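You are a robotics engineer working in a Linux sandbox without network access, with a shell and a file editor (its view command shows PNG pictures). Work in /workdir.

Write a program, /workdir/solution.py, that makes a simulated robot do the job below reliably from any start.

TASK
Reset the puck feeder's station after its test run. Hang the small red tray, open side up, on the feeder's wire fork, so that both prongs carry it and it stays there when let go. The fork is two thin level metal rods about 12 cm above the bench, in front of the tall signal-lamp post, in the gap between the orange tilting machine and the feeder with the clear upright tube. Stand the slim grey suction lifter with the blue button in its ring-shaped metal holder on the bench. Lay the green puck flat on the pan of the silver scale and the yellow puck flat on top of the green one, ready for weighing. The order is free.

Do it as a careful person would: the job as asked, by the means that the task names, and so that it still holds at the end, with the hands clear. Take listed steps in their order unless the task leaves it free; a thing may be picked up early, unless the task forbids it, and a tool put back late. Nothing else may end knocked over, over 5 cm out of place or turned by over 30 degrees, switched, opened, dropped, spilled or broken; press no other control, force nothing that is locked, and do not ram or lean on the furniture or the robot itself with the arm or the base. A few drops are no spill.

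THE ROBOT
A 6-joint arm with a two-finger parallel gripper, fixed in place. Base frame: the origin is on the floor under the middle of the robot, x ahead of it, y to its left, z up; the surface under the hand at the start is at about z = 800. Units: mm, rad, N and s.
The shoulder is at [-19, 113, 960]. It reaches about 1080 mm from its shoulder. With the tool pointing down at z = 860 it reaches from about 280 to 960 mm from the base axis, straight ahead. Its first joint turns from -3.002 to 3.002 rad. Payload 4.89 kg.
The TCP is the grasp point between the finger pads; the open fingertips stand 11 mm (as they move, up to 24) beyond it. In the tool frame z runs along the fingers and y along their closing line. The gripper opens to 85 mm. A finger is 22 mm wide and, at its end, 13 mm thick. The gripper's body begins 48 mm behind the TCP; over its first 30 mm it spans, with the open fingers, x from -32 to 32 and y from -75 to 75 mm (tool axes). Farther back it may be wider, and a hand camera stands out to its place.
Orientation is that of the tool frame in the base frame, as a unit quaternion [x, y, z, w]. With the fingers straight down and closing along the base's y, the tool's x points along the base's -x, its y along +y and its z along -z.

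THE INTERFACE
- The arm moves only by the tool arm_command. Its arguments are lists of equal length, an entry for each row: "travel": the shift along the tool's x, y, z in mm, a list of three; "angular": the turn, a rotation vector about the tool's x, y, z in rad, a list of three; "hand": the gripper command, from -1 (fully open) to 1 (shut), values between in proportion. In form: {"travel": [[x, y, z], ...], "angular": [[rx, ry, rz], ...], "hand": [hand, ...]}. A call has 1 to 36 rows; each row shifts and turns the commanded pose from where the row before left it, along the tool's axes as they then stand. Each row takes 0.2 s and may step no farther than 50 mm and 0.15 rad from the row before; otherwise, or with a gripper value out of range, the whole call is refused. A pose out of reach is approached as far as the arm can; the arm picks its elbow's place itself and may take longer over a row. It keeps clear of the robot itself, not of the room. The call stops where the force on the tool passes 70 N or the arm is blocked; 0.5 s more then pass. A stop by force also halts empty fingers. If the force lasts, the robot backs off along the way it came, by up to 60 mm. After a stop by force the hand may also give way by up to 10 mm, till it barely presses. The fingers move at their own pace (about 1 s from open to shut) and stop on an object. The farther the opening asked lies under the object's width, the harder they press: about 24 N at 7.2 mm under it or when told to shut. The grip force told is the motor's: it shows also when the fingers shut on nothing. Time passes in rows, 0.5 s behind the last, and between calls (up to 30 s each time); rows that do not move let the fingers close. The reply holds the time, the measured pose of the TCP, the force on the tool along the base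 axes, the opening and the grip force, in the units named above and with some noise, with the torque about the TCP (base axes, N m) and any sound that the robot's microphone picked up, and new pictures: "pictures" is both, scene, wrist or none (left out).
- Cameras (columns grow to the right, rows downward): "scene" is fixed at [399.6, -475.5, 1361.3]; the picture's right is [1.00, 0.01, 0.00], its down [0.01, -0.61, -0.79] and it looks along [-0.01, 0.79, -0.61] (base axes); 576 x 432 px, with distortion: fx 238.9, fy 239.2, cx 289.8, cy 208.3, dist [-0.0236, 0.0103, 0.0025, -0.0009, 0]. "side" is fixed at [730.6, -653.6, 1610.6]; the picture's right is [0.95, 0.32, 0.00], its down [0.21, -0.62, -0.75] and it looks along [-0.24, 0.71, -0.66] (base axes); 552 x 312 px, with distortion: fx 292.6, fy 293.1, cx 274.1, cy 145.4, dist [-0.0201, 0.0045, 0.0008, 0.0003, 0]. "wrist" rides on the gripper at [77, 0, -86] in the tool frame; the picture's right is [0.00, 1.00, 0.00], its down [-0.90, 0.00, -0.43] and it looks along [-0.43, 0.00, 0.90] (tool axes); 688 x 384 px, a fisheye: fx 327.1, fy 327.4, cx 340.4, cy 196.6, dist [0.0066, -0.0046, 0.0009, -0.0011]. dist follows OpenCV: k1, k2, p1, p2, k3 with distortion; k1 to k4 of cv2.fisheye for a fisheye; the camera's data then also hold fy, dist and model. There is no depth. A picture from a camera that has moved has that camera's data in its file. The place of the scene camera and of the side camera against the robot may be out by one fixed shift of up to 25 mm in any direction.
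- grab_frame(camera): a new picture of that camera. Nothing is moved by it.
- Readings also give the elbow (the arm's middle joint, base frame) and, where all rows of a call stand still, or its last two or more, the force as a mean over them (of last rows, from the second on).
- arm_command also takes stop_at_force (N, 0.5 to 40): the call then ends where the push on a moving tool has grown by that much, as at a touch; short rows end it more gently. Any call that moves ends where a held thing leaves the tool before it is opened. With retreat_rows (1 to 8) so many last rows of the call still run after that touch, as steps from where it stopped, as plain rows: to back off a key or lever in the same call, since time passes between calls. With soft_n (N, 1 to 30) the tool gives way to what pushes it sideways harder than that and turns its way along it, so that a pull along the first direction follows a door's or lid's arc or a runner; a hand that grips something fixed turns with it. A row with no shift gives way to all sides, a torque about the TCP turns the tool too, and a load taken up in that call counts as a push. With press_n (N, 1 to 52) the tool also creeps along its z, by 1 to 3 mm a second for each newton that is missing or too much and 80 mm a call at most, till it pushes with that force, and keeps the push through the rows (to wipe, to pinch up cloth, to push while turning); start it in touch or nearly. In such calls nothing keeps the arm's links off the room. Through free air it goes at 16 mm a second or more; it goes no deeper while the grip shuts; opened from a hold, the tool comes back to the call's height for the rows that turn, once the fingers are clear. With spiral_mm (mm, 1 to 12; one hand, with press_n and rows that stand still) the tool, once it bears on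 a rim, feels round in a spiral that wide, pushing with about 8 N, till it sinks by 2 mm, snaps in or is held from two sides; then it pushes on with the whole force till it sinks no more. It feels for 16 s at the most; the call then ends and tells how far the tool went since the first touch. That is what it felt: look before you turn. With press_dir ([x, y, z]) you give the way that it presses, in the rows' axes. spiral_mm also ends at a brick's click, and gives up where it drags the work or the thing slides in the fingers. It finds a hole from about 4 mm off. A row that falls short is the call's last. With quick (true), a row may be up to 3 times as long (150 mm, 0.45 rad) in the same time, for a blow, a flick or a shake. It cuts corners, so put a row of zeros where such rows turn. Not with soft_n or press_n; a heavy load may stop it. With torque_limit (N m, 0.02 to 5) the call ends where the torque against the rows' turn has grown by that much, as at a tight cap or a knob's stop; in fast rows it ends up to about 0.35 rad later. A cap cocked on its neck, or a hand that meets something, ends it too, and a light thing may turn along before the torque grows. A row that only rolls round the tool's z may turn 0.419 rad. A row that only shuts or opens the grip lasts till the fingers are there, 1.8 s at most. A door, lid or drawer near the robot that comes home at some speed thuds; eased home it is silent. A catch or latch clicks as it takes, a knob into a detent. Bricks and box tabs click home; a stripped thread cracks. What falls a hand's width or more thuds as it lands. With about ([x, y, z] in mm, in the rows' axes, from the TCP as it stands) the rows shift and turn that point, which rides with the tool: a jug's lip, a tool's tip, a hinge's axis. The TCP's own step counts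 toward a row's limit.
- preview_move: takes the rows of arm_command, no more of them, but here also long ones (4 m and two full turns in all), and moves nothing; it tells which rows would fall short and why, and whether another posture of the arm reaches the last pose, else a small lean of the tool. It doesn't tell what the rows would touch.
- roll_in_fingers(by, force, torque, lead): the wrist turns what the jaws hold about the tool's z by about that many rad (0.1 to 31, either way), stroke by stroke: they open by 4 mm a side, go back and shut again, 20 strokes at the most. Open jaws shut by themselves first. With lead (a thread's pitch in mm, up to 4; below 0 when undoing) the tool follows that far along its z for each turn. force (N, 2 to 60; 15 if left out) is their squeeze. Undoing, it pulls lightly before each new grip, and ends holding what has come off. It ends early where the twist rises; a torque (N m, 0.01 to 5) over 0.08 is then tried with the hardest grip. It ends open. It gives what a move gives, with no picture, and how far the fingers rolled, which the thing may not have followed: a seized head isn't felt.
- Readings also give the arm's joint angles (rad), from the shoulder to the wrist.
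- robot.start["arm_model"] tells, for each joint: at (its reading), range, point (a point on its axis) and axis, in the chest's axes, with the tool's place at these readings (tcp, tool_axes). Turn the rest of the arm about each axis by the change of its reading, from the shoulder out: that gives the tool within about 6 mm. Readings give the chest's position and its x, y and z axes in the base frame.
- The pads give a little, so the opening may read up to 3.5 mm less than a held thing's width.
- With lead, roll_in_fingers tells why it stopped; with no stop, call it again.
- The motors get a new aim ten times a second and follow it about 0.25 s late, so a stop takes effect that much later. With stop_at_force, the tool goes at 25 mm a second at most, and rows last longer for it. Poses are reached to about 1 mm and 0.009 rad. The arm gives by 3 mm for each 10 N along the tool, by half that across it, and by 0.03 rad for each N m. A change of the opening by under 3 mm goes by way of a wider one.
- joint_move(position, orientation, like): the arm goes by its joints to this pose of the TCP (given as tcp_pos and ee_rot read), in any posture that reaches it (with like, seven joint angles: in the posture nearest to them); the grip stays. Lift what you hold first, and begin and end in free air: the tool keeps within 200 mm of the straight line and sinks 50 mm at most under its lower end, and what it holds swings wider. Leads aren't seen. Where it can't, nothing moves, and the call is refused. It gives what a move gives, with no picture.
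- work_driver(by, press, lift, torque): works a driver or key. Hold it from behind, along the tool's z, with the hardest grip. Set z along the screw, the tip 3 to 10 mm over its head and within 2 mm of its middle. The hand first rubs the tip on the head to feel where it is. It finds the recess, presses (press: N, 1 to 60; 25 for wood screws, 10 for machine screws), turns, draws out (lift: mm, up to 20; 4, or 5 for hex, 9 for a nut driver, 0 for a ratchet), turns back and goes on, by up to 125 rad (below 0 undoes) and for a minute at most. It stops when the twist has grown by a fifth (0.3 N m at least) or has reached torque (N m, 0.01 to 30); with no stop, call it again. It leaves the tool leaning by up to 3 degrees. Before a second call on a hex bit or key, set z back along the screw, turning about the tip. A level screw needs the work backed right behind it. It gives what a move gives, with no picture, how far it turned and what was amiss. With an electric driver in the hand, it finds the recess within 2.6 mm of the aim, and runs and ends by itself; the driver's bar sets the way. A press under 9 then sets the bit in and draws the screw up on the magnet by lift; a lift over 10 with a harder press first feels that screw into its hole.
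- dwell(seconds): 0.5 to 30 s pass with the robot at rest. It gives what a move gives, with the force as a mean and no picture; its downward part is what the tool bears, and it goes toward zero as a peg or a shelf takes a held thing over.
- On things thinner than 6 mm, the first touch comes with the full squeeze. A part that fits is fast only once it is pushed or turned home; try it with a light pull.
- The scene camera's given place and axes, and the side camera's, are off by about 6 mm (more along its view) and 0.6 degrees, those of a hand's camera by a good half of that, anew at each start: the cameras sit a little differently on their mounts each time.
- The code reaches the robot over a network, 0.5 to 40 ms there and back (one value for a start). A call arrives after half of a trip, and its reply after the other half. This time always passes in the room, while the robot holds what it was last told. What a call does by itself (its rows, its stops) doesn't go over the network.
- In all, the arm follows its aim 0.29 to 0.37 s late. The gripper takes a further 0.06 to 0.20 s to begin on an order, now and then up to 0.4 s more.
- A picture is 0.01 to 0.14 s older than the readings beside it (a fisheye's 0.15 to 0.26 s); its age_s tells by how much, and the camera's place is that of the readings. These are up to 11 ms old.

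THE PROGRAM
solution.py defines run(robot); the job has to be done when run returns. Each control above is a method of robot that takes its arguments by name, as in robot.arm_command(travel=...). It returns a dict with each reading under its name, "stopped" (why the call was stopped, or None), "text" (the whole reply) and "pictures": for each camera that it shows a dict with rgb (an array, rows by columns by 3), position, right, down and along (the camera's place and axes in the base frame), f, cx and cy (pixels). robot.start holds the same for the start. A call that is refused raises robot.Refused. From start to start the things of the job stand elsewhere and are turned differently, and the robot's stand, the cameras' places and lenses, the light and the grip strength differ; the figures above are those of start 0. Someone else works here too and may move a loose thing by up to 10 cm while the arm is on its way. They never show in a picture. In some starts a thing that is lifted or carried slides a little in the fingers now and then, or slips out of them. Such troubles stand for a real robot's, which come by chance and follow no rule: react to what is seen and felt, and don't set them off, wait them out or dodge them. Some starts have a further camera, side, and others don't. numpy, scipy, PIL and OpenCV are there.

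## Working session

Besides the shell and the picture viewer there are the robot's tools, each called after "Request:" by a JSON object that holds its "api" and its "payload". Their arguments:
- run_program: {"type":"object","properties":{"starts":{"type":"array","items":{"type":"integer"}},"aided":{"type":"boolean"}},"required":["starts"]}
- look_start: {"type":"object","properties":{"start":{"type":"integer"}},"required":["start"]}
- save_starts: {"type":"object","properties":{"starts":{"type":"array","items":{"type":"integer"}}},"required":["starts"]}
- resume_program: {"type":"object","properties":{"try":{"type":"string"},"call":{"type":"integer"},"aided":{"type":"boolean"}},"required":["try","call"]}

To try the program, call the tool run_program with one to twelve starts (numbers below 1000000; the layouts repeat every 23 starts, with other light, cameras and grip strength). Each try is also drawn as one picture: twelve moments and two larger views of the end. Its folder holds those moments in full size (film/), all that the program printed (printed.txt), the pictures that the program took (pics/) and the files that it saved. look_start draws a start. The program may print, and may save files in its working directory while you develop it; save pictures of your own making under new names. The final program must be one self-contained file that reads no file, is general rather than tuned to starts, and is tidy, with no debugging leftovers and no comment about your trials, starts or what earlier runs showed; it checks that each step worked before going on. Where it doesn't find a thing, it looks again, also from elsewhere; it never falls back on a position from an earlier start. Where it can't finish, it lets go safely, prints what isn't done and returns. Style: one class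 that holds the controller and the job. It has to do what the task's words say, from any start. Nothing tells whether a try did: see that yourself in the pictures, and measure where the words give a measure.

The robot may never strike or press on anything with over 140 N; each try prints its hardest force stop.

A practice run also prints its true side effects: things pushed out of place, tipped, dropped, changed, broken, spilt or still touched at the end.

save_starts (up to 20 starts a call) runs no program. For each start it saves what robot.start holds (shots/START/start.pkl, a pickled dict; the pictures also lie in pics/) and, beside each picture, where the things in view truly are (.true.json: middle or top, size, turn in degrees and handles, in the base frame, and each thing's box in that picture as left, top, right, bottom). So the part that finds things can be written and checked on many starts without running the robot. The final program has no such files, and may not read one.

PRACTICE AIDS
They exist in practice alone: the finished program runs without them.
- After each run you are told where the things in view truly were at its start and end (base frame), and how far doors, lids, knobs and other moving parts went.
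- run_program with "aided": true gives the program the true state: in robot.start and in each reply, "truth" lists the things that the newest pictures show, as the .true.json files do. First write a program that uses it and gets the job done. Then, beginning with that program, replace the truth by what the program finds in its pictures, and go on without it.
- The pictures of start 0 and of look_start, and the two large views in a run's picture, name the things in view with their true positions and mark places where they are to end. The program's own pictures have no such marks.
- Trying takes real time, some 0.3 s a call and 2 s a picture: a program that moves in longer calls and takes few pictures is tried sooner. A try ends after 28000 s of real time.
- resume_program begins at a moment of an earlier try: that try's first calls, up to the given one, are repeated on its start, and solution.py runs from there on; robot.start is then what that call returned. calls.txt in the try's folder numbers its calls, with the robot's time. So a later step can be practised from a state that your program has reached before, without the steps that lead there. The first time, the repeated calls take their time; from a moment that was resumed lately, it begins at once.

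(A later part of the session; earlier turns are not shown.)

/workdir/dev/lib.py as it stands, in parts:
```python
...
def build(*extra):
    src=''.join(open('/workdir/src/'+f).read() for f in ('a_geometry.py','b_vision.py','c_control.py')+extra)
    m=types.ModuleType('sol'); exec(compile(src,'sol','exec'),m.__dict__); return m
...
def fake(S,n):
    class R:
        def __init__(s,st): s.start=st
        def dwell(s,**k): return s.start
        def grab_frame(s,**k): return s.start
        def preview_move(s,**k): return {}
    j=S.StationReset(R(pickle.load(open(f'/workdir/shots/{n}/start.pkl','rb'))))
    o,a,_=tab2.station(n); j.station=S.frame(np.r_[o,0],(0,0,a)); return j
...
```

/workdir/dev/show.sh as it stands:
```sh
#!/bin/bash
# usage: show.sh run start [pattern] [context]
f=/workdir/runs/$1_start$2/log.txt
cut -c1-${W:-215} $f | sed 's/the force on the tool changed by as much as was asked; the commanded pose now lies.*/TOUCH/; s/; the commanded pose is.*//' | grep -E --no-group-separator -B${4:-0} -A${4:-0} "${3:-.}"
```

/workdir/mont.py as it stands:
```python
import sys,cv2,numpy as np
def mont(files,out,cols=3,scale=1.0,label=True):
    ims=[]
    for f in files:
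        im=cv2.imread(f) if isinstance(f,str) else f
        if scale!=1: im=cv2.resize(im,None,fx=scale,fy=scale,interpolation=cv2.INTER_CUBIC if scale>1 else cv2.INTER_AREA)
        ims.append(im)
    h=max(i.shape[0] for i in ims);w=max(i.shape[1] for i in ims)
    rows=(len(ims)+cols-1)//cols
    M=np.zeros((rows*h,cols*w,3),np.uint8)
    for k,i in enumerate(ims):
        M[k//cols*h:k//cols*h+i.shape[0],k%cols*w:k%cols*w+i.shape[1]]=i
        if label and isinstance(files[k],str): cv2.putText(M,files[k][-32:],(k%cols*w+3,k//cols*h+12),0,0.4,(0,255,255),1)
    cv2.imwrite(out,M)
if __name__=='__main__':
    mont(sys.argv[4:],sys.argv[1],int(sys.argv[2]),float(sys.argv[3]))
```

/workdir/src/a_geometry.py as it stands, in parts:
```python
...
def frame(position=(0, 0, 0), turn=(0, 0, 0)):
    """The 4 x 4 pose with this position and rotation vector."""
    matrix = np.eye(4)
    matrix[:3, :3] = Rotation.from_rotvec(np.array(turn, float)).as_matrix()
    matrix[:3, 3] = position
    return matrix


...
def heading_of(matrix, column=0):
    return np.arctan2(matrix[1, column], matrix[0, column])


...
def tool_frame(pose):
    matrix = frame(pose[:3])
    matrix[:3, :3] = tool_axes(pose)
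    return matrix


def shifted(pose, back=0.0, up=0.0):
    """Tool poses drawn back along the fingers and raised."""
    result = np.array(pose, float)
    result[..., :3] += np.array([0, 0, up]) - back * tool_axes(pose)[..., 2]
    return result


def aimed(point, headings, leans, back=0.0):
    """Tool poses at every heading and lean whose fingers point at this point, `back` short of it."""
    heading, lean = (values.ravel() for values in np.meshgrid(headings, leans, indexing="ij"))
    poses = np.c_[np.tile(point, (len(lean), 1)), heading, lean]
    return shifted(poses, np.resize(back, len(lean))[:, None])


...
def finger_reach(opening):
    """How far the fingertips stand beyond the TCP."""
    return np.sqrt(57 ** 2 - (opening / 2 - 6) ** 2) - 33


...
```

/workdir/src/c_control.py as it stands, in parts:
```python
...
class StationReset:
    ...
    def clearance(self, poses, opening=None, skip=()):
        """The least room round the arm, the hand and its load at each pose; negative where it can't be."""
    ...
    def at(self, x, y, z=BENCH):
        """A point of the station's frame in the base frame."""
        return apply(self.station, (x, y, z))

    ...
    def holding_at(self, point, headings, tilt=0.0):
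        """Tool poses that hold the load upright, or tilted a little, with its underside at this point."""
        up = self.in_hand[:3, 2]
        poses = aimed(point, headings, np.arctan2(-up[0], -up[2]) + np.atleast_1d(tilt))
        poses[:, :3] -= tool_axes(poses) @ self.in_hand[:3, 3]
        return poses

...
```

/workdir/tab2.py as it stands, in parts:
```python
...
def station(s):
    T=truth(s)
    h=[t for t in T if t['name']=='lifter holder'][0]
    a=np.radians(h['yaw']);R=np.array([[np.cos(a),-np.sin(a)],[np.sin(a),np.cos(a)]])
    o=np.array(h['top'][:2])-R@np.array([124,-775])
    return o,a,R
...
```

Request:
{"api": "run_program", "payload": {"starts": [3,8,10,17,21], "aided": true}}

```text
start 3: the program ran to its end; ended at 531 s after 481 calls; force stops 0; side effects: catch tray was dropped, not set down; picture: runs/028_start3/film.png
truly, at the start (base frame, mm): catch tray middle [402.0, -209.0, 817.0], turned 91.0 degrees; tray fork under the feeder outlet top [931.0, -75.0, 925.0], turned -45.0 degrees; suction lifter middle [726.0, -408.0, 864.0], turned 85.0 degrees; lifter holder top [471.0, -710.0, 842.0], turned -45.0 degrees; puck middle [776.0, -546.0, 810.0], turned -9.0 degrees; bench scale pan top [285.0, -344.0, 818.0], turned -45.0 degrees; puck middle [818.0, -338.0, 810.0], turned 118.0 degrees; orange cradle middle [738.0, -74.0, 1057.0], turned to 41.0 degrees (shut -45.0, open 45.0)
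truly, at the end (base frame, mm): catch tray middle [721.0, -304.0, 822.0], turned 28.0 degrees; tray fork under the feeder outlet top [931.0, -75.0, 925.0], turned -45.0 degrees; suction lifter middle [726.0, -408.0, 864.0], turned 85.0 degrees; lifter holder top [471.0, -710.0, 842.0], turned -45.0 degrees; puck middle [284.0, -343.0, 828.0], turned -7.0 degrees; bench scale pan top [285.0, -344.0, 818.0], turned -45.0 degrees; puck middle [285.0, -342.0, 848.0], turned 138.0 degrees; bench scale middle [272.0, -357.0, 809.0], turned -45.0 degrees; bench scale tare button middle [250.0, -457.0, 819.0], slid to -0.0 (shut 0.0, open 2.0); square block middle [403.0, -474.0, 814.0], turned -34.0 degrees; square block middle [359.0, -517.0, 814.0], turned -40.0 degrees; square block middle [446.0, -516.0, 814.0], turned -48.0 degrees; square block middle [402.0, -560.0, 814.0], turned -53.0 degrees; block tray middle [424.0, -537.0, 808.0], turned -46.0 degrees; square block middle [488.0, -558.0, 814.0], turned -39.0 degrees; square block middle [444.0, -602.0, 814.0], turned -43.0 degrees
truly, parts that move: orange cradle turns from -45 (shut) to 45 (open) degrees: 41 at the start, 41 to 41 on the way, 41 at the end; lifter button slides from 0 (shut) to 2 (open) mm: -0 at the start, -0 to -0 on the way, -0 at the end; bench scale tare button slides from 0 (shut) to 2 (open) mm: -0 at the start, -0 to -0 on the way, -0 at the end; mode switch turns from -35 (shut) to 35 (open) degrees: 35 at the start, 35 to 35 on the way, 35 at the end; pendant feed key slides from 0 (shut) to 2 (open) mm: -0 at the start, -0 to -0 on the way, -0 at the end; scan key slides from 0 (shut) to 2 (open) mm: -0 at the start, -0 to -0 on the way, -0 at the end; clear key slides from 0 (shut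) to 2 (open) mm: -0 at the start, -0 to -0 on the way, -0 at the end; pusher slides from 0 (shut) to 78 (open) mm: 0 at the start, 0 to 0 on the way, 0 at the end
drop 0.41 lies at [  13.9 -313.   822. ] tilt 177
trouble: the tray slipped out of the fingers
trouble: the fingers missed the tray
trouble: the fingers missed the tray
trouble: the green puck slipped out of the fingers
trouble: the yellow puck slipped out of the fingers
trouble: the fingers missed the tray
trouble: the fingers missed the tray
trouble: the fingers missed the tray
trouble: the fingers missed the tray
trouble: the fingers missed the tray
trouble: the fingers missed the tray
done [False, True, True]

start 8: the program ran to its end; ended at 662 s after 573 calls; force stops 0; side effects: catch tray was dropped, not set down; picture: runs/028_start8/film.png
truly, at the start (base frame, mm): catch tray middle [577.0, 111.0, 817.0], turned 177.0 degrees; tray fork under the feeder outlet top [661.0, 555.0, 925.0], turned 0.0 degrees; suction lifter middle [775.0, -64.0, 864.0], turned 110.0 degrees; lifter holder top [785.0, -220.0, 842.0], turned 0.0 degrees; puck middle [867.0, -37.0, 810.0], turned -152.0 degrees; bench scale pan top [395.0, -67.0, 818.0], turned 0.0 degrees; puck middle [764.0, 313.0, 810.0], turned -4.0 degrees; lifter button middle [775.0, -64.0, 931.0], slid to -0.0 (shut 0.0, open 2.0); square block middle [570.0, -137.0, 814.0], turned 5.0 degrees; bench scale tare button middle [450.0, -171.0, 819.0], slid to -0.0 (shut 0.0, open 2.0); square block middle [630.0, -137.0, 814.0], turned -8.0 degrees; square block middle [570.0, -75.0, 814.0], turned 11.0 degrees; square block middle [630.0, -75.0, 814.0], turned -3.0 degrees; block tray middle [630.0, -105.0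, 808.0], turned -1.0 degrees; square block middle [690.0, -137.0, 814.0], turned 2.0 degrees; bench scale middle [395.0, -85.0, 809.0], turned 0.0 degrees
truly, at the end (base frame, mm): catch tray middle [753.0, 309.0, 817.0], turned -161.0 degrees; tray fork under the feeder outlet top [661.0, 555.0, 925.0], turned 0.0 degrees; suction lifter middle [775.0, -64.0, 864.0], turned 110.0 degrees; lifter holder top [785.0, -220.0, 842.0], turned 0.0 degrees; puck middle [393.0, -65.0, 828.0], turned -152.0 degrees; bench scale pan top [395.0, -67.0, 818.0], turned 0.0 degrees; puck middle [764.0, 313.0, 810.0], turned -4.0 degrees; bench scale middle [395.0, -85.0, 809.0], turned 0.0 degrees; bench scale tare button middle [450.0, -171.0, 819.0], slid to -0.0 (shut 0.0, open 2.0); square block middle [570.0, -137.0, 814.0], turned 5.0 degrees; square block middle [570.0, -75.0, 814.0], turned 11.0 degrees; square block middle [630.0, -137.0, 814.0], turned -8.0 degrees; square block middle [630.0, -75.0, 814.0], turned -3.0 degrees; block tray middle [630.0, -105.0, 808.0], turned -1.0 degrees; square block middle [690.0, -137.0, 814.0], turned 2.0 degrees; square block middle [690.0, -75.0, 814.0], turned 6.0 degrees
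truly, parts that move: lifter button slides from 0 (shut) to 2 (open) mm: -0 at the start, -0 to -0 on the way, -0 at the end; bench scale tare button slides from 0 (shut) to 2 (open) mm: -0 at the start, -0 to -0 on the way, -0 at the end; orange cradle turns from -45 (shut) to 45 (open) degrees: 41 at the start, 41 to 41 on the way, 41 at the end; pendant feed key slides from 0 (shut) to 2 (open) mm: -0 at the start, -0 to -0 on the way, -0 at the end; scan key slides from 0 (shut) to 2 (open) mm: -0 at the start, -0 to -0 on the way, -0 at the end; clear key slides from 0 (shut) to 2 (open) mm: -0 at the start, -0 to -0 on the way, -0 at the end; mode switch turns from -35 (shut) to 35 (open) degrees: 35 at the start, 35 to 35 on the way, 35 at the end; pusher slides from 0 (shut) to 78 (open) mm: 0 at the start, 0 to 0 on the way, 0 at the end
drop 0.24 lies at [  92.6 -247.2  817. ] tilt 180
trouble: the tray slipped out of the fingers
trouble: the fingers missed the tray
trouble: the fingers missed the tray
trouble: the green puck slipped out of the fingers
trouble: no room to take the yellow puck
trouble: the yellow puck was not found
trouble: the fingers missed the tray
trouble: the yellow puck was not found
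trouble: the fingers missed the tray
trouble: the yellow puck was not found
trouble: the fingers missed the tray
trouble: the fingers missed the tray
trouble: the fingers missed the tray
trouble: the fingers missed the tray
done [False, True, False]

start 10: the program ran to its end; ended at 502 s after 450 calls; force stops 0; side effects: catch tray was dropped, not set down; picture: runs/028_start10/film.png
truly, at the start (base frame, mm): catch tray middle [481.0, 57.0, 817.0], turned -55.0 degrees; tray fork under the feeder outlet top [611.0, 505.0, 925.0], turned 0.0 degrees; suction lifter middle [859.0, 53.0, 864.0], turned 15.0 degrees; lifter holder top [735.0, -270.0, 842.0], turned 0.0 degrees; puck middle [664.0, 15.0, 810.0], turned -87.0 degrees; bench scale pan top [345.0, -141.0, 818.0], turned 0.0 degrees; puck middle [815.0, 170.0, 810.0], turned 29.0 degrees; orange cradle middle [474.0, 369.0, 1057.0], turned to 41.0 degrees (shut -45.0, open 45.0); square block middle [520.0, -149.0, 814.0], turned 11.0 degrees; square block middle [580.0, -149.0, 814.0], turned -3.0 degrees; square block middle [640.0, -149.0, 814.0], turned 6.0 degrees; block tray middle [580.0, -179.0, 808.0], turned -1.0 degrees; square block middle [520.0, -211.0, 814.0], turned 5.0 degrees; bench scale middle [345.0, -159.0, 809.0], turned 0.0 degrees; square block middle [580.0, -211.0, 814.0], turned -8.0 degrees; lifter button middle [859.0, 53.0, 931.0], slid to -0.0 (shut 0.0, open 2.0)
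truly, at the end (base frame, mm): catch tray middle [504.0, 276.0, 861.0], turned 147.0 degrees; tray fork under the feeder outlet top [611.0, 505.0, 925.0], turned 0.0 degrees; suction lifter middle [859.0, 53.0, 864.0], turned 15.0 degrees; lifter holder top [735.0, -270.0, 842.0], turned 0.0 degrees; puck middle [344.0, -141.0, 828.0], turned -85.0 degrees; bench scale pan top [345.0, -141.0, 818.0], turned 0.0 degrees; puck middle [344.0, -141.0, 848.0], turned 29.0 degrees; bench scale middle [345.0, -159.0, 809.0], turned 0.0 degrees; bench scale tare button middle [400.0, -245.0, 819.0], slid to -0.0 (shut 0.0, open 2.0); square block middle [520.0, -149.0, 814.0], turned 11.0 degrees; square block middle [520.0, -211.0, 814.0], turned 5.0 degrees; square block middle [580.0, -149.0, 814.0], turned -3.0 degrees; square block middle [580.0, -211.0, 814.0], turned -8.0 degrees; block tray middle [580.0, -179.0, 808.0], turned -1.0 degrees; square block middle [640.0, -149.0, 814.0], turned 6.0 degrees; square block middle [640.0, -211.0, 814.0], turned 2.0 degrees
truly, parts that move: orange cradle turns from -45 (shut) to 45 (open) degrees: 41 at the start, 41 to 41 on the way, 41 at the end; lifter button slides from 0 (shut) to 2 (open) mm: -0 at the start, -0 to -0 on the way, -0 at the end; bench scale tare button slides from 0 (shut) to 2 (open) mm: -0 at the start, -0 to -0 on the way, -0 at the end; pendant feed key slides from 0 (shut) to 2 (open) mm: -0 at the start, -0 to -0 on the way, -0 at the end; scan key slides from 0 (shut) to 2 (open) mm: -0 at the start, -0 to -0 on the way, -0 at the end; mode switch turns from -35 (shut) to 35 (open) degrees: 35 at the start, 35 to 35 on the way, 35 at the end; clear key slides from 0 (shut) to 2 (open) mm: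 -0 at the start, -0 to -0 on the way, -0 at the end; pusher slides from 0 (shut) to 78 (open) mm: 0 at the start, 0 to 0 on the way, 0 at the end
trouble: the fingers missed the tray
drop 0.48 lies at [-107.2 -228.7  861. ] tilt 33
trouble: the tray slipped out of the fingers
trouble: no room to take the tray
trouble: the tray was not found
trouble: the green puck slipped out of the fingers
trouble: the tray was not found
trouble: the yellow puck slipped out of the fingers
done [False, True, True]

start 17: the program ran to its end; ended at 666 s after 548 calls; force stops 0; side effects: catch tray was dropped, not set down; picture: runs/028_start17/film.png
truly, at the start (base frame, mm): catch tray middle [235.0, 712.0, 817.0], turned -90.0 degrees; tray fork under the feeder outlet top [4.0, 860.0, 925.0], turned 45.0 degrees; suction lifter middle [390.0, 663.0, 864.0], turned 155.0 degrees; lifter holder top [640.0, 400.0, 842.0], turned 45.0 degrees; puck middle [448.0, 728.0, 810.0], turned 1.0 degrees; bench scale pan top [254.0, 234.0, 818.0], turned 45.0 degrees; puck middle [334.0, 856.0, 810.0], turned -140.0 degrees; bench scale tare button middle [366.0, 199.0, 819.0], slid to -0.0 (shut 0.0, open 2.0); square block middle [427.0, 308.0, 814.0], turned 50.0 degrees; square block middle [470.0, 351.0, 814.0], turned 37.0 degrees; square block middle [383.0, 352.0, 814.0], turned 56.0 degrees; bench scale middle [267.0, 221.0, 809.0], turned 45.0 degrees; square block middle [426.0, 395.0, 814.0], turned 42.0 degrees; block tray middle [447.0, 373.0, 808.0], turned 44.0 degrees
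truly, at the end (base frame, mm): catch tray middle [76.0, 654.0, 873.0], turned -159.0 degrees; tray fork under the feeder outlet top [4.0, 860.0, 925.0], turned 45.0 degrees; suction lifter middle [390.0, 663.0, 864.0], turned 155.0 degrees; lifter holder top [640.0, 400.0, 842.0], turned 45.0 degrees; puck middle [448.0, 728.0, 810.0], turned 1.0 degrees; bench scale pan top [254.0, 234.0, 818.0], turned 45.0 degrees; puck middle [334.0, 856.0, 810.0], turned -140.0 degrees; box middle [430.0, 886.0, 1016.0], turned 46.0 degrees; box middle [429.0, 888.0, 996.0], turned 46.0 degrees; lifter button middle [390.0, 663.0, 931.0], slid to -0.0 (shut 0.0, open 2.0); box middle [452.0, 909.0, 1016.0], turned 45.0 degrees; box middle [451.0, 911.0, 996.0], turned 46.0 degrees; pocket tray middle [554.0, 869.0, 1009.0], turned 46.0 degrees; box middle [598.0, 768.0, 996.0], turned 46.0 degrees; pusher middle [136.0, 992.0, 1055.0], slid to 0.0 (shut 0.0, open 78.0); box middle [628.0, 799.0, 996.0], turned 45.0 degrees
truly, parts that move: bench scale tare button slides from 0 (shut) to 2 (open) mm: -0 at the start, -0 to -0 on the way, -0 at the end; lifter button slides from 0 (shut) to 2 (open) mm: -0 at the start, -0 to -0 on the way, -0 at the end; orange cradle turns from -45 (shut) to 45 (open) degrees: 41 at the start, 41 to 41 on the way, 41 at the end; mode switch turns from -35 (shut) to 35 (open) degrees: 35 at the start, 35 to 35 on the way, 35 at the end; pendant feed key slides from 0 (shut) to 2 (open) mm: -0 at the start, -0 to -0 on the way, -0 at the end; scan key slides from 0 (shut) to 2 (open) mm: -0 at the start, -0 to -0 on the way, -0 at the end; clear key slides from 0 (shut) to 2 (open) mm: -0 at the start, -0 to -0 on the way, -0 at the end; stop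 button cap turns from 0 (shut) to 50 (open) degrees: -0 at the start, -0 to -0 on the way, -0 at the end
drop 0.49 lies at [ -94.7 -195.7  873. ] tilt 63
trouble: the tray slipped out of the fingers
trouble: the tray was not found
trouble: the tray was not found
trouble: no clear way for the arm
trouble: the tray was not found
trouble: no clear way for the arm
trouble: the tray was not found
trouble: no clear way for the arm
trouble: no clear way for the arm
trouble: no clear way for the arm
trouble: no clear way for the arm
trouble: no clear way for the arm
trouble: no clear way for the arm
trouble: no clear way for the arm
done [False, np.False_, False]

start 21: the program ran to its end; ended at 613 s after 491 calls; force stops 0; side effects: catch tray was dropped, not set down; picture: runs/028_start21/film.png
truly, at the start (base frame, mm): catch tray middle [668.0, 241.0, 817.0], turned -67.0 degrees; tray fork under the feeder outlet top [611.0, 705.0, 925.0], turned 0.0 degrees; suction lifter middle [789.0, 380.0, 864.0], turned -21.0 degrees; lifter holder top [735.0, -70.0, 842.0], turned 0.0 degrees; puck middle [678.0, 389.0, 810.0], turned 2.0 degrees; bench scale pan top [345.0, 94.0, 818.0], turned 0.0 degrees; puck middle [843.0, 228.0, 810.0], turned 134.0 degrees; orange cradle middle [474.0, 569.0, 1057.0], turned to 41.0 degrees (shut -45.0, open 45.0); bench scale middle [345.0, 76.0, 809.0], turned 0.0 degrees; square block middle [520.0, 86.0, 814.0], turned 11.0 degrees; square block middle [580.0, 86.0, 814.0], turned -3.0 degrees; bench scale tare button middle [400.0, -10.0, 819.0], slid to -0.0 (shut 0.0, open 2.0); square block middle [520.0, 24.0, 814.0], turned 5.0 degrees
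truly, at the end (base frame, mm): catch tray middle [671.0, 456.0, 817.0], turned -20.0 degrees; tray fork under the feeder outlet top [611.0, 705.0, 925.0], turned 0.0 degrees; suction lifter middle [789.0, 380.0, 864.0], turned -21.0 degrees; lifter holder top [735.0, -70.0, 842.0], turned 0.0 degrees; puck middle [343.0, 95.0, 828.0], turned 1.0 degrees; bench scale pan top [345.0, 94.0, 818.0], turned 0.0 degrees; puck middle [343.0, 95.0, 848.0], turned 178.0 degrees; bench scale middle [345.0, 76.0, 809.0], turned 0.0 degrees; bench scale tare button middle [400.0, -10.0, 819.0], slid to -0.0 (shut 0.0, open 2.0); square block middle [534.0, 102.0, 814.0], turned 12.0 degrees; square block middle [535.0, 40.0, 814.0], turned 6.0 degrees; block tray middle [594.0, 74.0, 808.0], turned 0.0 degrees; square block middle [595.0, 42.0, 814.0], turned -7.0 degrees; square block middle [613.0, 124.0, 814.0], turned -1.0 degrees; square block middle [654.0, 105.0, 814.0], turned 7.0 degrees; square block middle [655.0, 43.0, 814.0], turned 3.0 degrees
truly, parts that move: orange cradle turns from -45 (shut) to 45 (open) degrees: 41 at the start, 41 to 41 on the way, 41 at the end; bench scale tare button slides from 0 (shut) to 2 (open) mm: -0 at the start, -0 to -0 on the way, -0 at the end; lifter button slides from 0 (shut) to 2 (open) mm: -0 at the start, -0 to -0 on the way, -0 at the end; pendant feed key slides from 0 (shut) to 2 (open) mm: -0 at the start, -0 to -0 on the way, -0 at the end; scan key slides from 0 (shut) to 2 (open) mm: -0 at the start, -0 to -0 on the way, -0 at the end; mode switch turns from -35 (shut) to 35 (open) degrees: 35 at the start, 35 to 35 on the way, 35 at the end; clear key slides from 0 (shut) to 2 (open) mm: -0 at the start, -0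 to -0 on the way, -0 at the end; pusher slides from 0 (shut) to 78 (open) mm: 0 at the start, 0 to 0 on the way, 0 at the end
drop 0.33 lies at [  -4.8 -235.7  862. ] tilt 90
trouble: the tray slipped out of the fingers
trouble: the fingers missed the tray
trouble: the fingers missed the tray
trouble: the green puck slipped out of the fingers
trouble: the yellow puck slipped out of the fingers
trouble: a move was cut short (stopped in row 1: the arm was blocked (forearm on something outside); the commanded pose is now the measured one)
trouble: a move was cut short (stopped in row 1: the arm was blocked (forearm on something outside); the commanded pose is now the measured one)
trouble: a move was cut short (stopped in row 1: the arm was blocked (forearm on something outside); the commanded pose is now the measured one)
trouble: the arm fell short of its aim
trouble: the fingers missed the tray
drop 0.21 lies at [  60.2 -248.7  817. ] tilt 180
trouble: the tray slipped out of the fingers
done [False, True, True]
```

```bash
cd /workdir; W=230 dev/show.sh 028 21 | grep -v preview | sed -n '/slipped/,$p' | sed 's/shares \[.*\] at/at/' | grep -v "note \(lifter\|scale\)" | cut -c1-190 | head -70;  echo; W=200 dev/show.sh 028 17 'TROUBLE|   !|PICK' | grep -v preview | head -12
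```

```text
  75   83.7 TROUBLE the tray slipped out of the fingers [  54.8 -134.4  983.5   94.1   38.3] ['bring', 'dropping', 'set_opening', 'read']
  85   93.5 note tray pics 16 - 17 at [572.8 473.1 845.9] slant 83.0 ERR [-33.2   4.1 -16.1] true tilt 90 yawerr 88.5
  85   93.5 PICK tray True
  85   93.5 no room
  85   93.5 PICK tray False
  90  104.2 note tray pics 18 - 18 shares [0.31, 0.36, 0.21, 0.25] NOT FOUND
  99  114.2 note tray pics 19 - 20 at [606.  468.1 862.2] slant 89.7 ERR [ 0.  -0.9  0.2] true tilt 90 yawerr -89.1
 104  122.1 note tray pics 21 - 21 at [607.  469.4 862.2] slant 89.7 ERR [1.  0.4 0.2] true tilt 90 yawerr 89.9
 111  132.1 BAD GRIP w 9.3 0.75 [0. 0. 0.]
 113  135.2 TROUBLE the fingers missed the tray [  61.4 -318.9  876.1  -82.4  -68.7] ['bring', 'pick', 'pick']
 123  147.9 note tray pics 22 - 23 at [607.1 473.2 861.9] slant 90.1 ERR [-0.9 -0.8 -0.1] true tilt 90 yawerr -89.4
 123  147.9 PICK tray True
 123  147.9 no room
 123  147.9 PICK tray False
 128  155.3 note tray pics 24 - 24 at [608.8 472.8 861.9] slant 90.1 ERR [ 0.8 -1.2 -0.1] true tilt 90 yawerr 87.3
 136  166.0 BAD GRIP w 9.1 0.75 [0. 0. 0.]
 138  169.3 TROUBLE the fingers missed the tray [  51.3 -323.7  876.8  -90.7  -69.8] ['bring', 'pick', 'pick']
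 148  182.4 note tray pics 25 - 26 at [610.5 480.  861. ] slant 88.5 ERR [ 0.5 -1.  -0. ] true tilt 88 yawerr 84.1
 157  192.7 PICK green puck True
 162  198.6 note green puck pics 29 - 29 at [678.8 389.  810. ] slant 0.0 ERR [ 0.8  0.  -0. ] true tilt 0
 170  210.3 picked [  74.4 -320.   861.8  -29.7  -10. ] w 54.1 F [0.4, -0.4, -1.0] 37.5 bias [0.  0.7 0.3] [-0.   0.6  0. ] share 1.00
 179  222.2 TROUBLE the green puck slipped out of the fingers [-265.6 -611.3  870.4  -29.7  -10. ] ['bring', 'dropping', 'set_opening', 'read']
 189  233.5 note green puck pics 32 - 33 at [346.1  99.6 828. ] slant 0.0 ERR [ 1.1 -0.4 -0. ] true tilt 0
 198  240.2 PICK green puck True
 203  243.8 note green puck pics 36 - 36 at [345.9  99.9 828. ] slant 0.0 ERR [ 0.9 -0.1 -0. ] true tilt 0
 214  258.1 picked [-266.3 -604.5  879.7  -30.3   -0.1] w 54.2 F [0.4, 0.6, -1.1] 37.8 bias [ 0.4  1.  -0.2] [-0.2  0.1  0. ] share 1.00
 218  260.1 grip green puck pic 38 shares 1 [1.0] 1.0
 218  260.1      moved [0.1 0.2 0.7] [ 0.2 -2.7 -0. ] at [344.3  94.6 855. ] slant 2.7 ERR [ 0.3 -0.4 -1. ] true tilt 0 | before:  [-0.2 -0.2 -0.3] true tilt 0
 228  269.8 lower True dz 0.5 [-267.  -609.9  842.5  -30.1   -3.2] F [-0.8, -0.2, -0.3]
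 230  274.1 released [-263.9 -611.4  902.4  -30.1   -3.2]
 239  281.8 note green puck pics 39 - 40 at [343.5  95.  828. ] slant 0.0 ERR [ 0.5  0.  -0. ] true tilt 0
 239  281.8 PICK yellow puck True
 244  287.8 note yellow puck pics 41 - 41 at [842.7 228.1 810. ] slant 0.0 ERR [-0.3  0.1  0. ] true tilt 0
 252  299.5 picked [ 217.  -485.5  860.7   29.8   19.9] w 54.0 F [0.3, 0.4, -0.6] 36.6 bias [-0.1 -0.2  0.1] [ 0.1  0.  -0. ] share 1.00
 260  312.0 TROUBLE the yellow puck slipped out of the fingers [-266.9 -607.4  884.    75.    20.3] ['bring', 'dropping', 'set_opening', 'read']
 261  312.9    ! arm_command [344.1, 95.2, 887.1] F [-0.9, -0.6, -0.6] w 0.0 stopped in row 2: the held thing left the tool
 270  322.2 note yellow puck pics 44 - 45 at [365.1  99.8 848. ] slant 0.0 ERR [ 0.1 -0.2  0. ] true tilt 0
 279  329.6 note green puck pics 46 - 47 at [343.7  95.2 828. ] slant 0.0 ERR [0.7 0.2 0. ] true tilt 0
 279  329.6 PICK yellow puck True
 284  333.8 note yellow puck pics 48 - 48 at [364.9  99.5 848. ] slant 0.0 ERR [-0.1 -0.5  0. ] true tilt 0
 291  344.8 picked [-245.6 -605.2  898.4   90.    -0. ] w 54.0 F [-0.6, -0.4, -0.5] 37.5 bias [ 0.  -0.3  0.4] [-0.  -0.8  0. ] share 1.00
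 295  346.8 grip yellow puck pic 50 shares 1 [1.0] 1.0
 295  346.8      moved [ 0.   0.2 -0.3] [ 0.2  0.1 -0. ] at [342.3 141.1 876.6] slant 0.2 ERR [-0.7 -0.9 -0.4] true tilt 0 | before:  [-0.5 -0.8 -0.7] true tilt 0
 295  346.8 note green puck pics 50 - 50 at [342.9  94.5 828. ] slant 0.0 ERR [-0.1 -0.5  0. ] true tilt 0
 302  355.2 lower True dz 0.3 [-267.7 -610.2  861.1   90.1   -0. ] F [0.6, 0.7, 0.3]
 304  359.6 released [-268.  -610.   920.9   90.     0. ]
 313  367.4 note yellow puck pics 51 - 52 at [343.7  94.6 848. ] slant 0.0 ERR [ 0.7 -0.4  0. ] true tilt 0
 313  367.4 PICK tray True
 313  367.4 no room
 313  367.4 PICK tray False
 318  375.4 note tray pics 53 - 53 at [610.9 480.4 861. ] slant 88.5 ERR [ 0.9 -0.6 -0. ] true tilt 88 yawerr 82.8
 321  381.0    ! arm_command [665.6, 452.6, 860.3] F [0.2, -0.7, -0.4] w 30.1 the forearm leant on something, up to 64 N | hardest press of base, trunk or arm so far: 64 N
 322  382.6    ! arm_command [667.0, 453.5, 872.2] F [-0.8, -0.2, 0.0] w 30.1 the forearm leant on something, up to 80 N | hardest press of base, trunk or arm so far: 79 N | stops so far: 1 
 322  382.6 TROUBLE a move was cut short (stopped in row 1: the arm was blocked (forearm on something outside)
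 323  385.7    ! arm_command [660.3, 397.8, 894.0] F [0.0, 0.5, -0.1] w 30.1 hardest press of base, trunk or arm so far: 79 N | stops so far: 1
 324  387.4    ! arm_command [660.4, 397.7, 894.0] F [0.0, 0.3, 0.4] w 85.5 hardest press of base, trunk or arm so far: 79 N | stops so far: 1
 326  390.5    ! arm_command [614.4, 510.9, 1070.8] F [1.0, -0.2, 0.4] w 85.5 hardest press of base, trunk or arm so far: 79 N | stops so far: 1
 327  391.5    ! dwell [614.6, 510.8, 1070.8] F [0.0, 0.4, -0.5] w 85.5 hardest press of base, trunk or arm so far: 79 N | stops so far: 1
 330  395.2    ! arm_command [580.6, 490.2, 1068.3] F [-0.4, -1.0, 0.4] w 85.5 hardest press of base, trunk or arm so far: 79 N | stops so far: 1
 331  396.2    ! dwell [580.6, 490.5, 1068.7] F [0.3, -0.3, 0.3] w 85.5 hardest press of base, trunk or arm so far: 79 N | stops so far: 1
 332  396.2 note tray pics 54 - 55 at [610.2 479.9 860.8] slant 88.4 ERR [ 0.2 -1.1 -0.2] true tilt 88 yawerr 84.2
 332  396.2 PICK tray True
 332  396.2 no room
 332  396.2 PICK tray False
 333  398.3    ! arm_command [580.6, 490.5, 1068.7] F [-0.7, 0.9, -0.5] w 30.0 hardest press of base, trunk or arm so far: 79 N | stops so far: 1
 335  402.6    ! arm_command [654.8, 385.7, 878.6] F [0.1, 0.7, -0.5] w 30.0 hardest press of base, trunk or arm so far: 79 N | stops so far: 1
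 336  403.6    ! dwell [655.1, 385.8, 878.5] F [0.5, -0.2, 0.3] w 30.0 hardest press of base, trunk or arm so far: 79 N | stops so far: 1
 337  403.6 note tray pics 56 - 56 at [610.7 480.5 860.8] slant 88.4 ERR [ 0.7 -0.5 -0.2] true tilt 88 yawerr 83.3
 338  405.8    ! arm_command [661.6, 418.8, 866.8] F [0.9, -0.2, 0.2] w 30.0 hardest press of base, trunk or arm so far: 79 N | stops so far: 1
 339  406.6    ! arm_command [659.3, 417.8, 865.9] F [0.9, -0.5, 0.4] w 30.0 hardest press of base, trunk or arm so far: 79 N | stops so far: 1

  52   51.4 PICK tray True
  52   51.4 PICK tray False
  73   92.2 PICK tray True
  92  120.6 TROUBLE the tray slipped out of the fingers [  52.  -113.6  984.    92.    36.6] ['bring', 'dropping', 'set_opening', 'read']
 102  130.2 PICK tray True
 102  130.2 PICK tray False
 178  215.2 TROUBLE the tray was not found [  47.2 -549.4 1115.5    0.2  -16.9] ['bring', 'pick', 'pick', 'locate']
 241  288.0 TROUBLE the tray was not found [  49.1 -548.9 1114.2   -0.2  -17. ] ['locate']
 251  303.6 PICK green puck True
 252  307.5 TROUBLE no clear way for the arm [-263.7 -641.8 1020.1  -65.4   -5. ] ['bring', 'pick', 'pick', 'travel']
 324  384.7 TROUBLE the tray was not found [  48.3 -550.9 1114.7   -0.1  -17.2] ['locate']
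 334  399.7 PICK green puck True
```

```bash
cd /workdir; cat > /tmp/a.py <<'E'
import sys; sys.path.insert(0,'/workdir/dev')
from lib import *
np.set_printoptions(suppress=True,precision=1,linewidth=200)
S=build(); j=fake(S,0); j.fork=j.at(0,0,925); j.things={'lifter':S.frame(j.at(124,-775,808))}; j.held='tray'; j.opening=3
D=S.DEG
for depth in (13,17,21,24):
  for lean in (30,32,34,36,38,40):
    row=[]
    for s in (-45,-36,-27,-18,-9,0):
        g=S.aimed(np.array([s,-43.6,35-depth]),[0.],np.array([lean*D]),S.finger_reach(3))[0]
        j.in_hand=np.linalg.inv(S.tool_frame(g))
        best=-99
        for turn in (2,4,6):
            seat,=j.holding_at(j.fork,[S.heading_of(j.station)+(90+turn)*D]); over=S.shifted(seat,up=11)
            w=np.array([S.shifted(over,up=7)+np.r_[12*j.station[:3,0]-140*j.station[:3,1],0,0],over,seat])
            best=max(best,j.clearance(w,skip=('fork',)).min())
        row.append(best)
    print(depth,lean,np.array(row))
E
python3 /tmp/a.py
```

```text
13 30 [ 11.4   2.4  -6.6  -8.8 -12.1 -12.3]
13 32 [ 15.8   6.8  -2.2  -9.2 -12.2 -11.6]
13 34 [ 16.   11.1   2.1  -6.9 -10.5 -10.5]
13 36 [ 14.1  12.6   6.4  -2.6 -10.6 -10.6]
13 38 [ 14.1  12.3   7.2   1.6  -7.4 -11.5]
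13 40 [ 12.3  10.9   8.9   2.4  -3.1 -12.1]
17 30 [ 11.4   2.4  -6.6 -12.8 -12.8 -12.8]
17 32 [ 15.8   6.8  -2.2 -11.2 -13.2 -13.2]
17 34 [ 14.8  11.1   2.1  -6.9 -13.8 -13.8]
17 36 [ 14.1  11.7   6.4  -2.6 -11.6 -14.6]
17 38 [ 12.6  11.6   8.5   1.6  -7.4 -15.5]
17 40 [ 12.3  12.3   6.9   3.7  -3.1 -12.1]
21 30 [ 11.4   2.4  -6.6 -15.6 -16.8 -16.8]
21 32 [ 15.8   6.8  -2.2 -11.2 -17.2 -17.2]
21 34 [ 14.1  11.1   2.1  -6.9 -15.9 -17.8]
21 36 [ 13.9  13.    6.   -2.6 -11.6 -18.6]
21 38 [ 12.3  11.6   7.7   0.5  -7.4 -16.4]
21 40 [ 12.3  11.2   6.9   2.   -5.2 -12.1]
24 30 [ 11.4   2.4  -6.6 -15.6 -19.8 -19.8]
24 32 [ 13.9   6.8  -2.2 -11.2 -20.2 -20.2]
24 34 [ 14.1   8.9   2.1  -6.9 -15.9 -20.8]
24 36 [ 12.3  10.8   4.2  -2.6 -11.6 -20.6]
24 38 [ 12.3  11.6   6.   -0.5  -7.4 -16.4]
24 40 [ 10.2   8.9   6.9   1.5  -5.3 -12.1]
```

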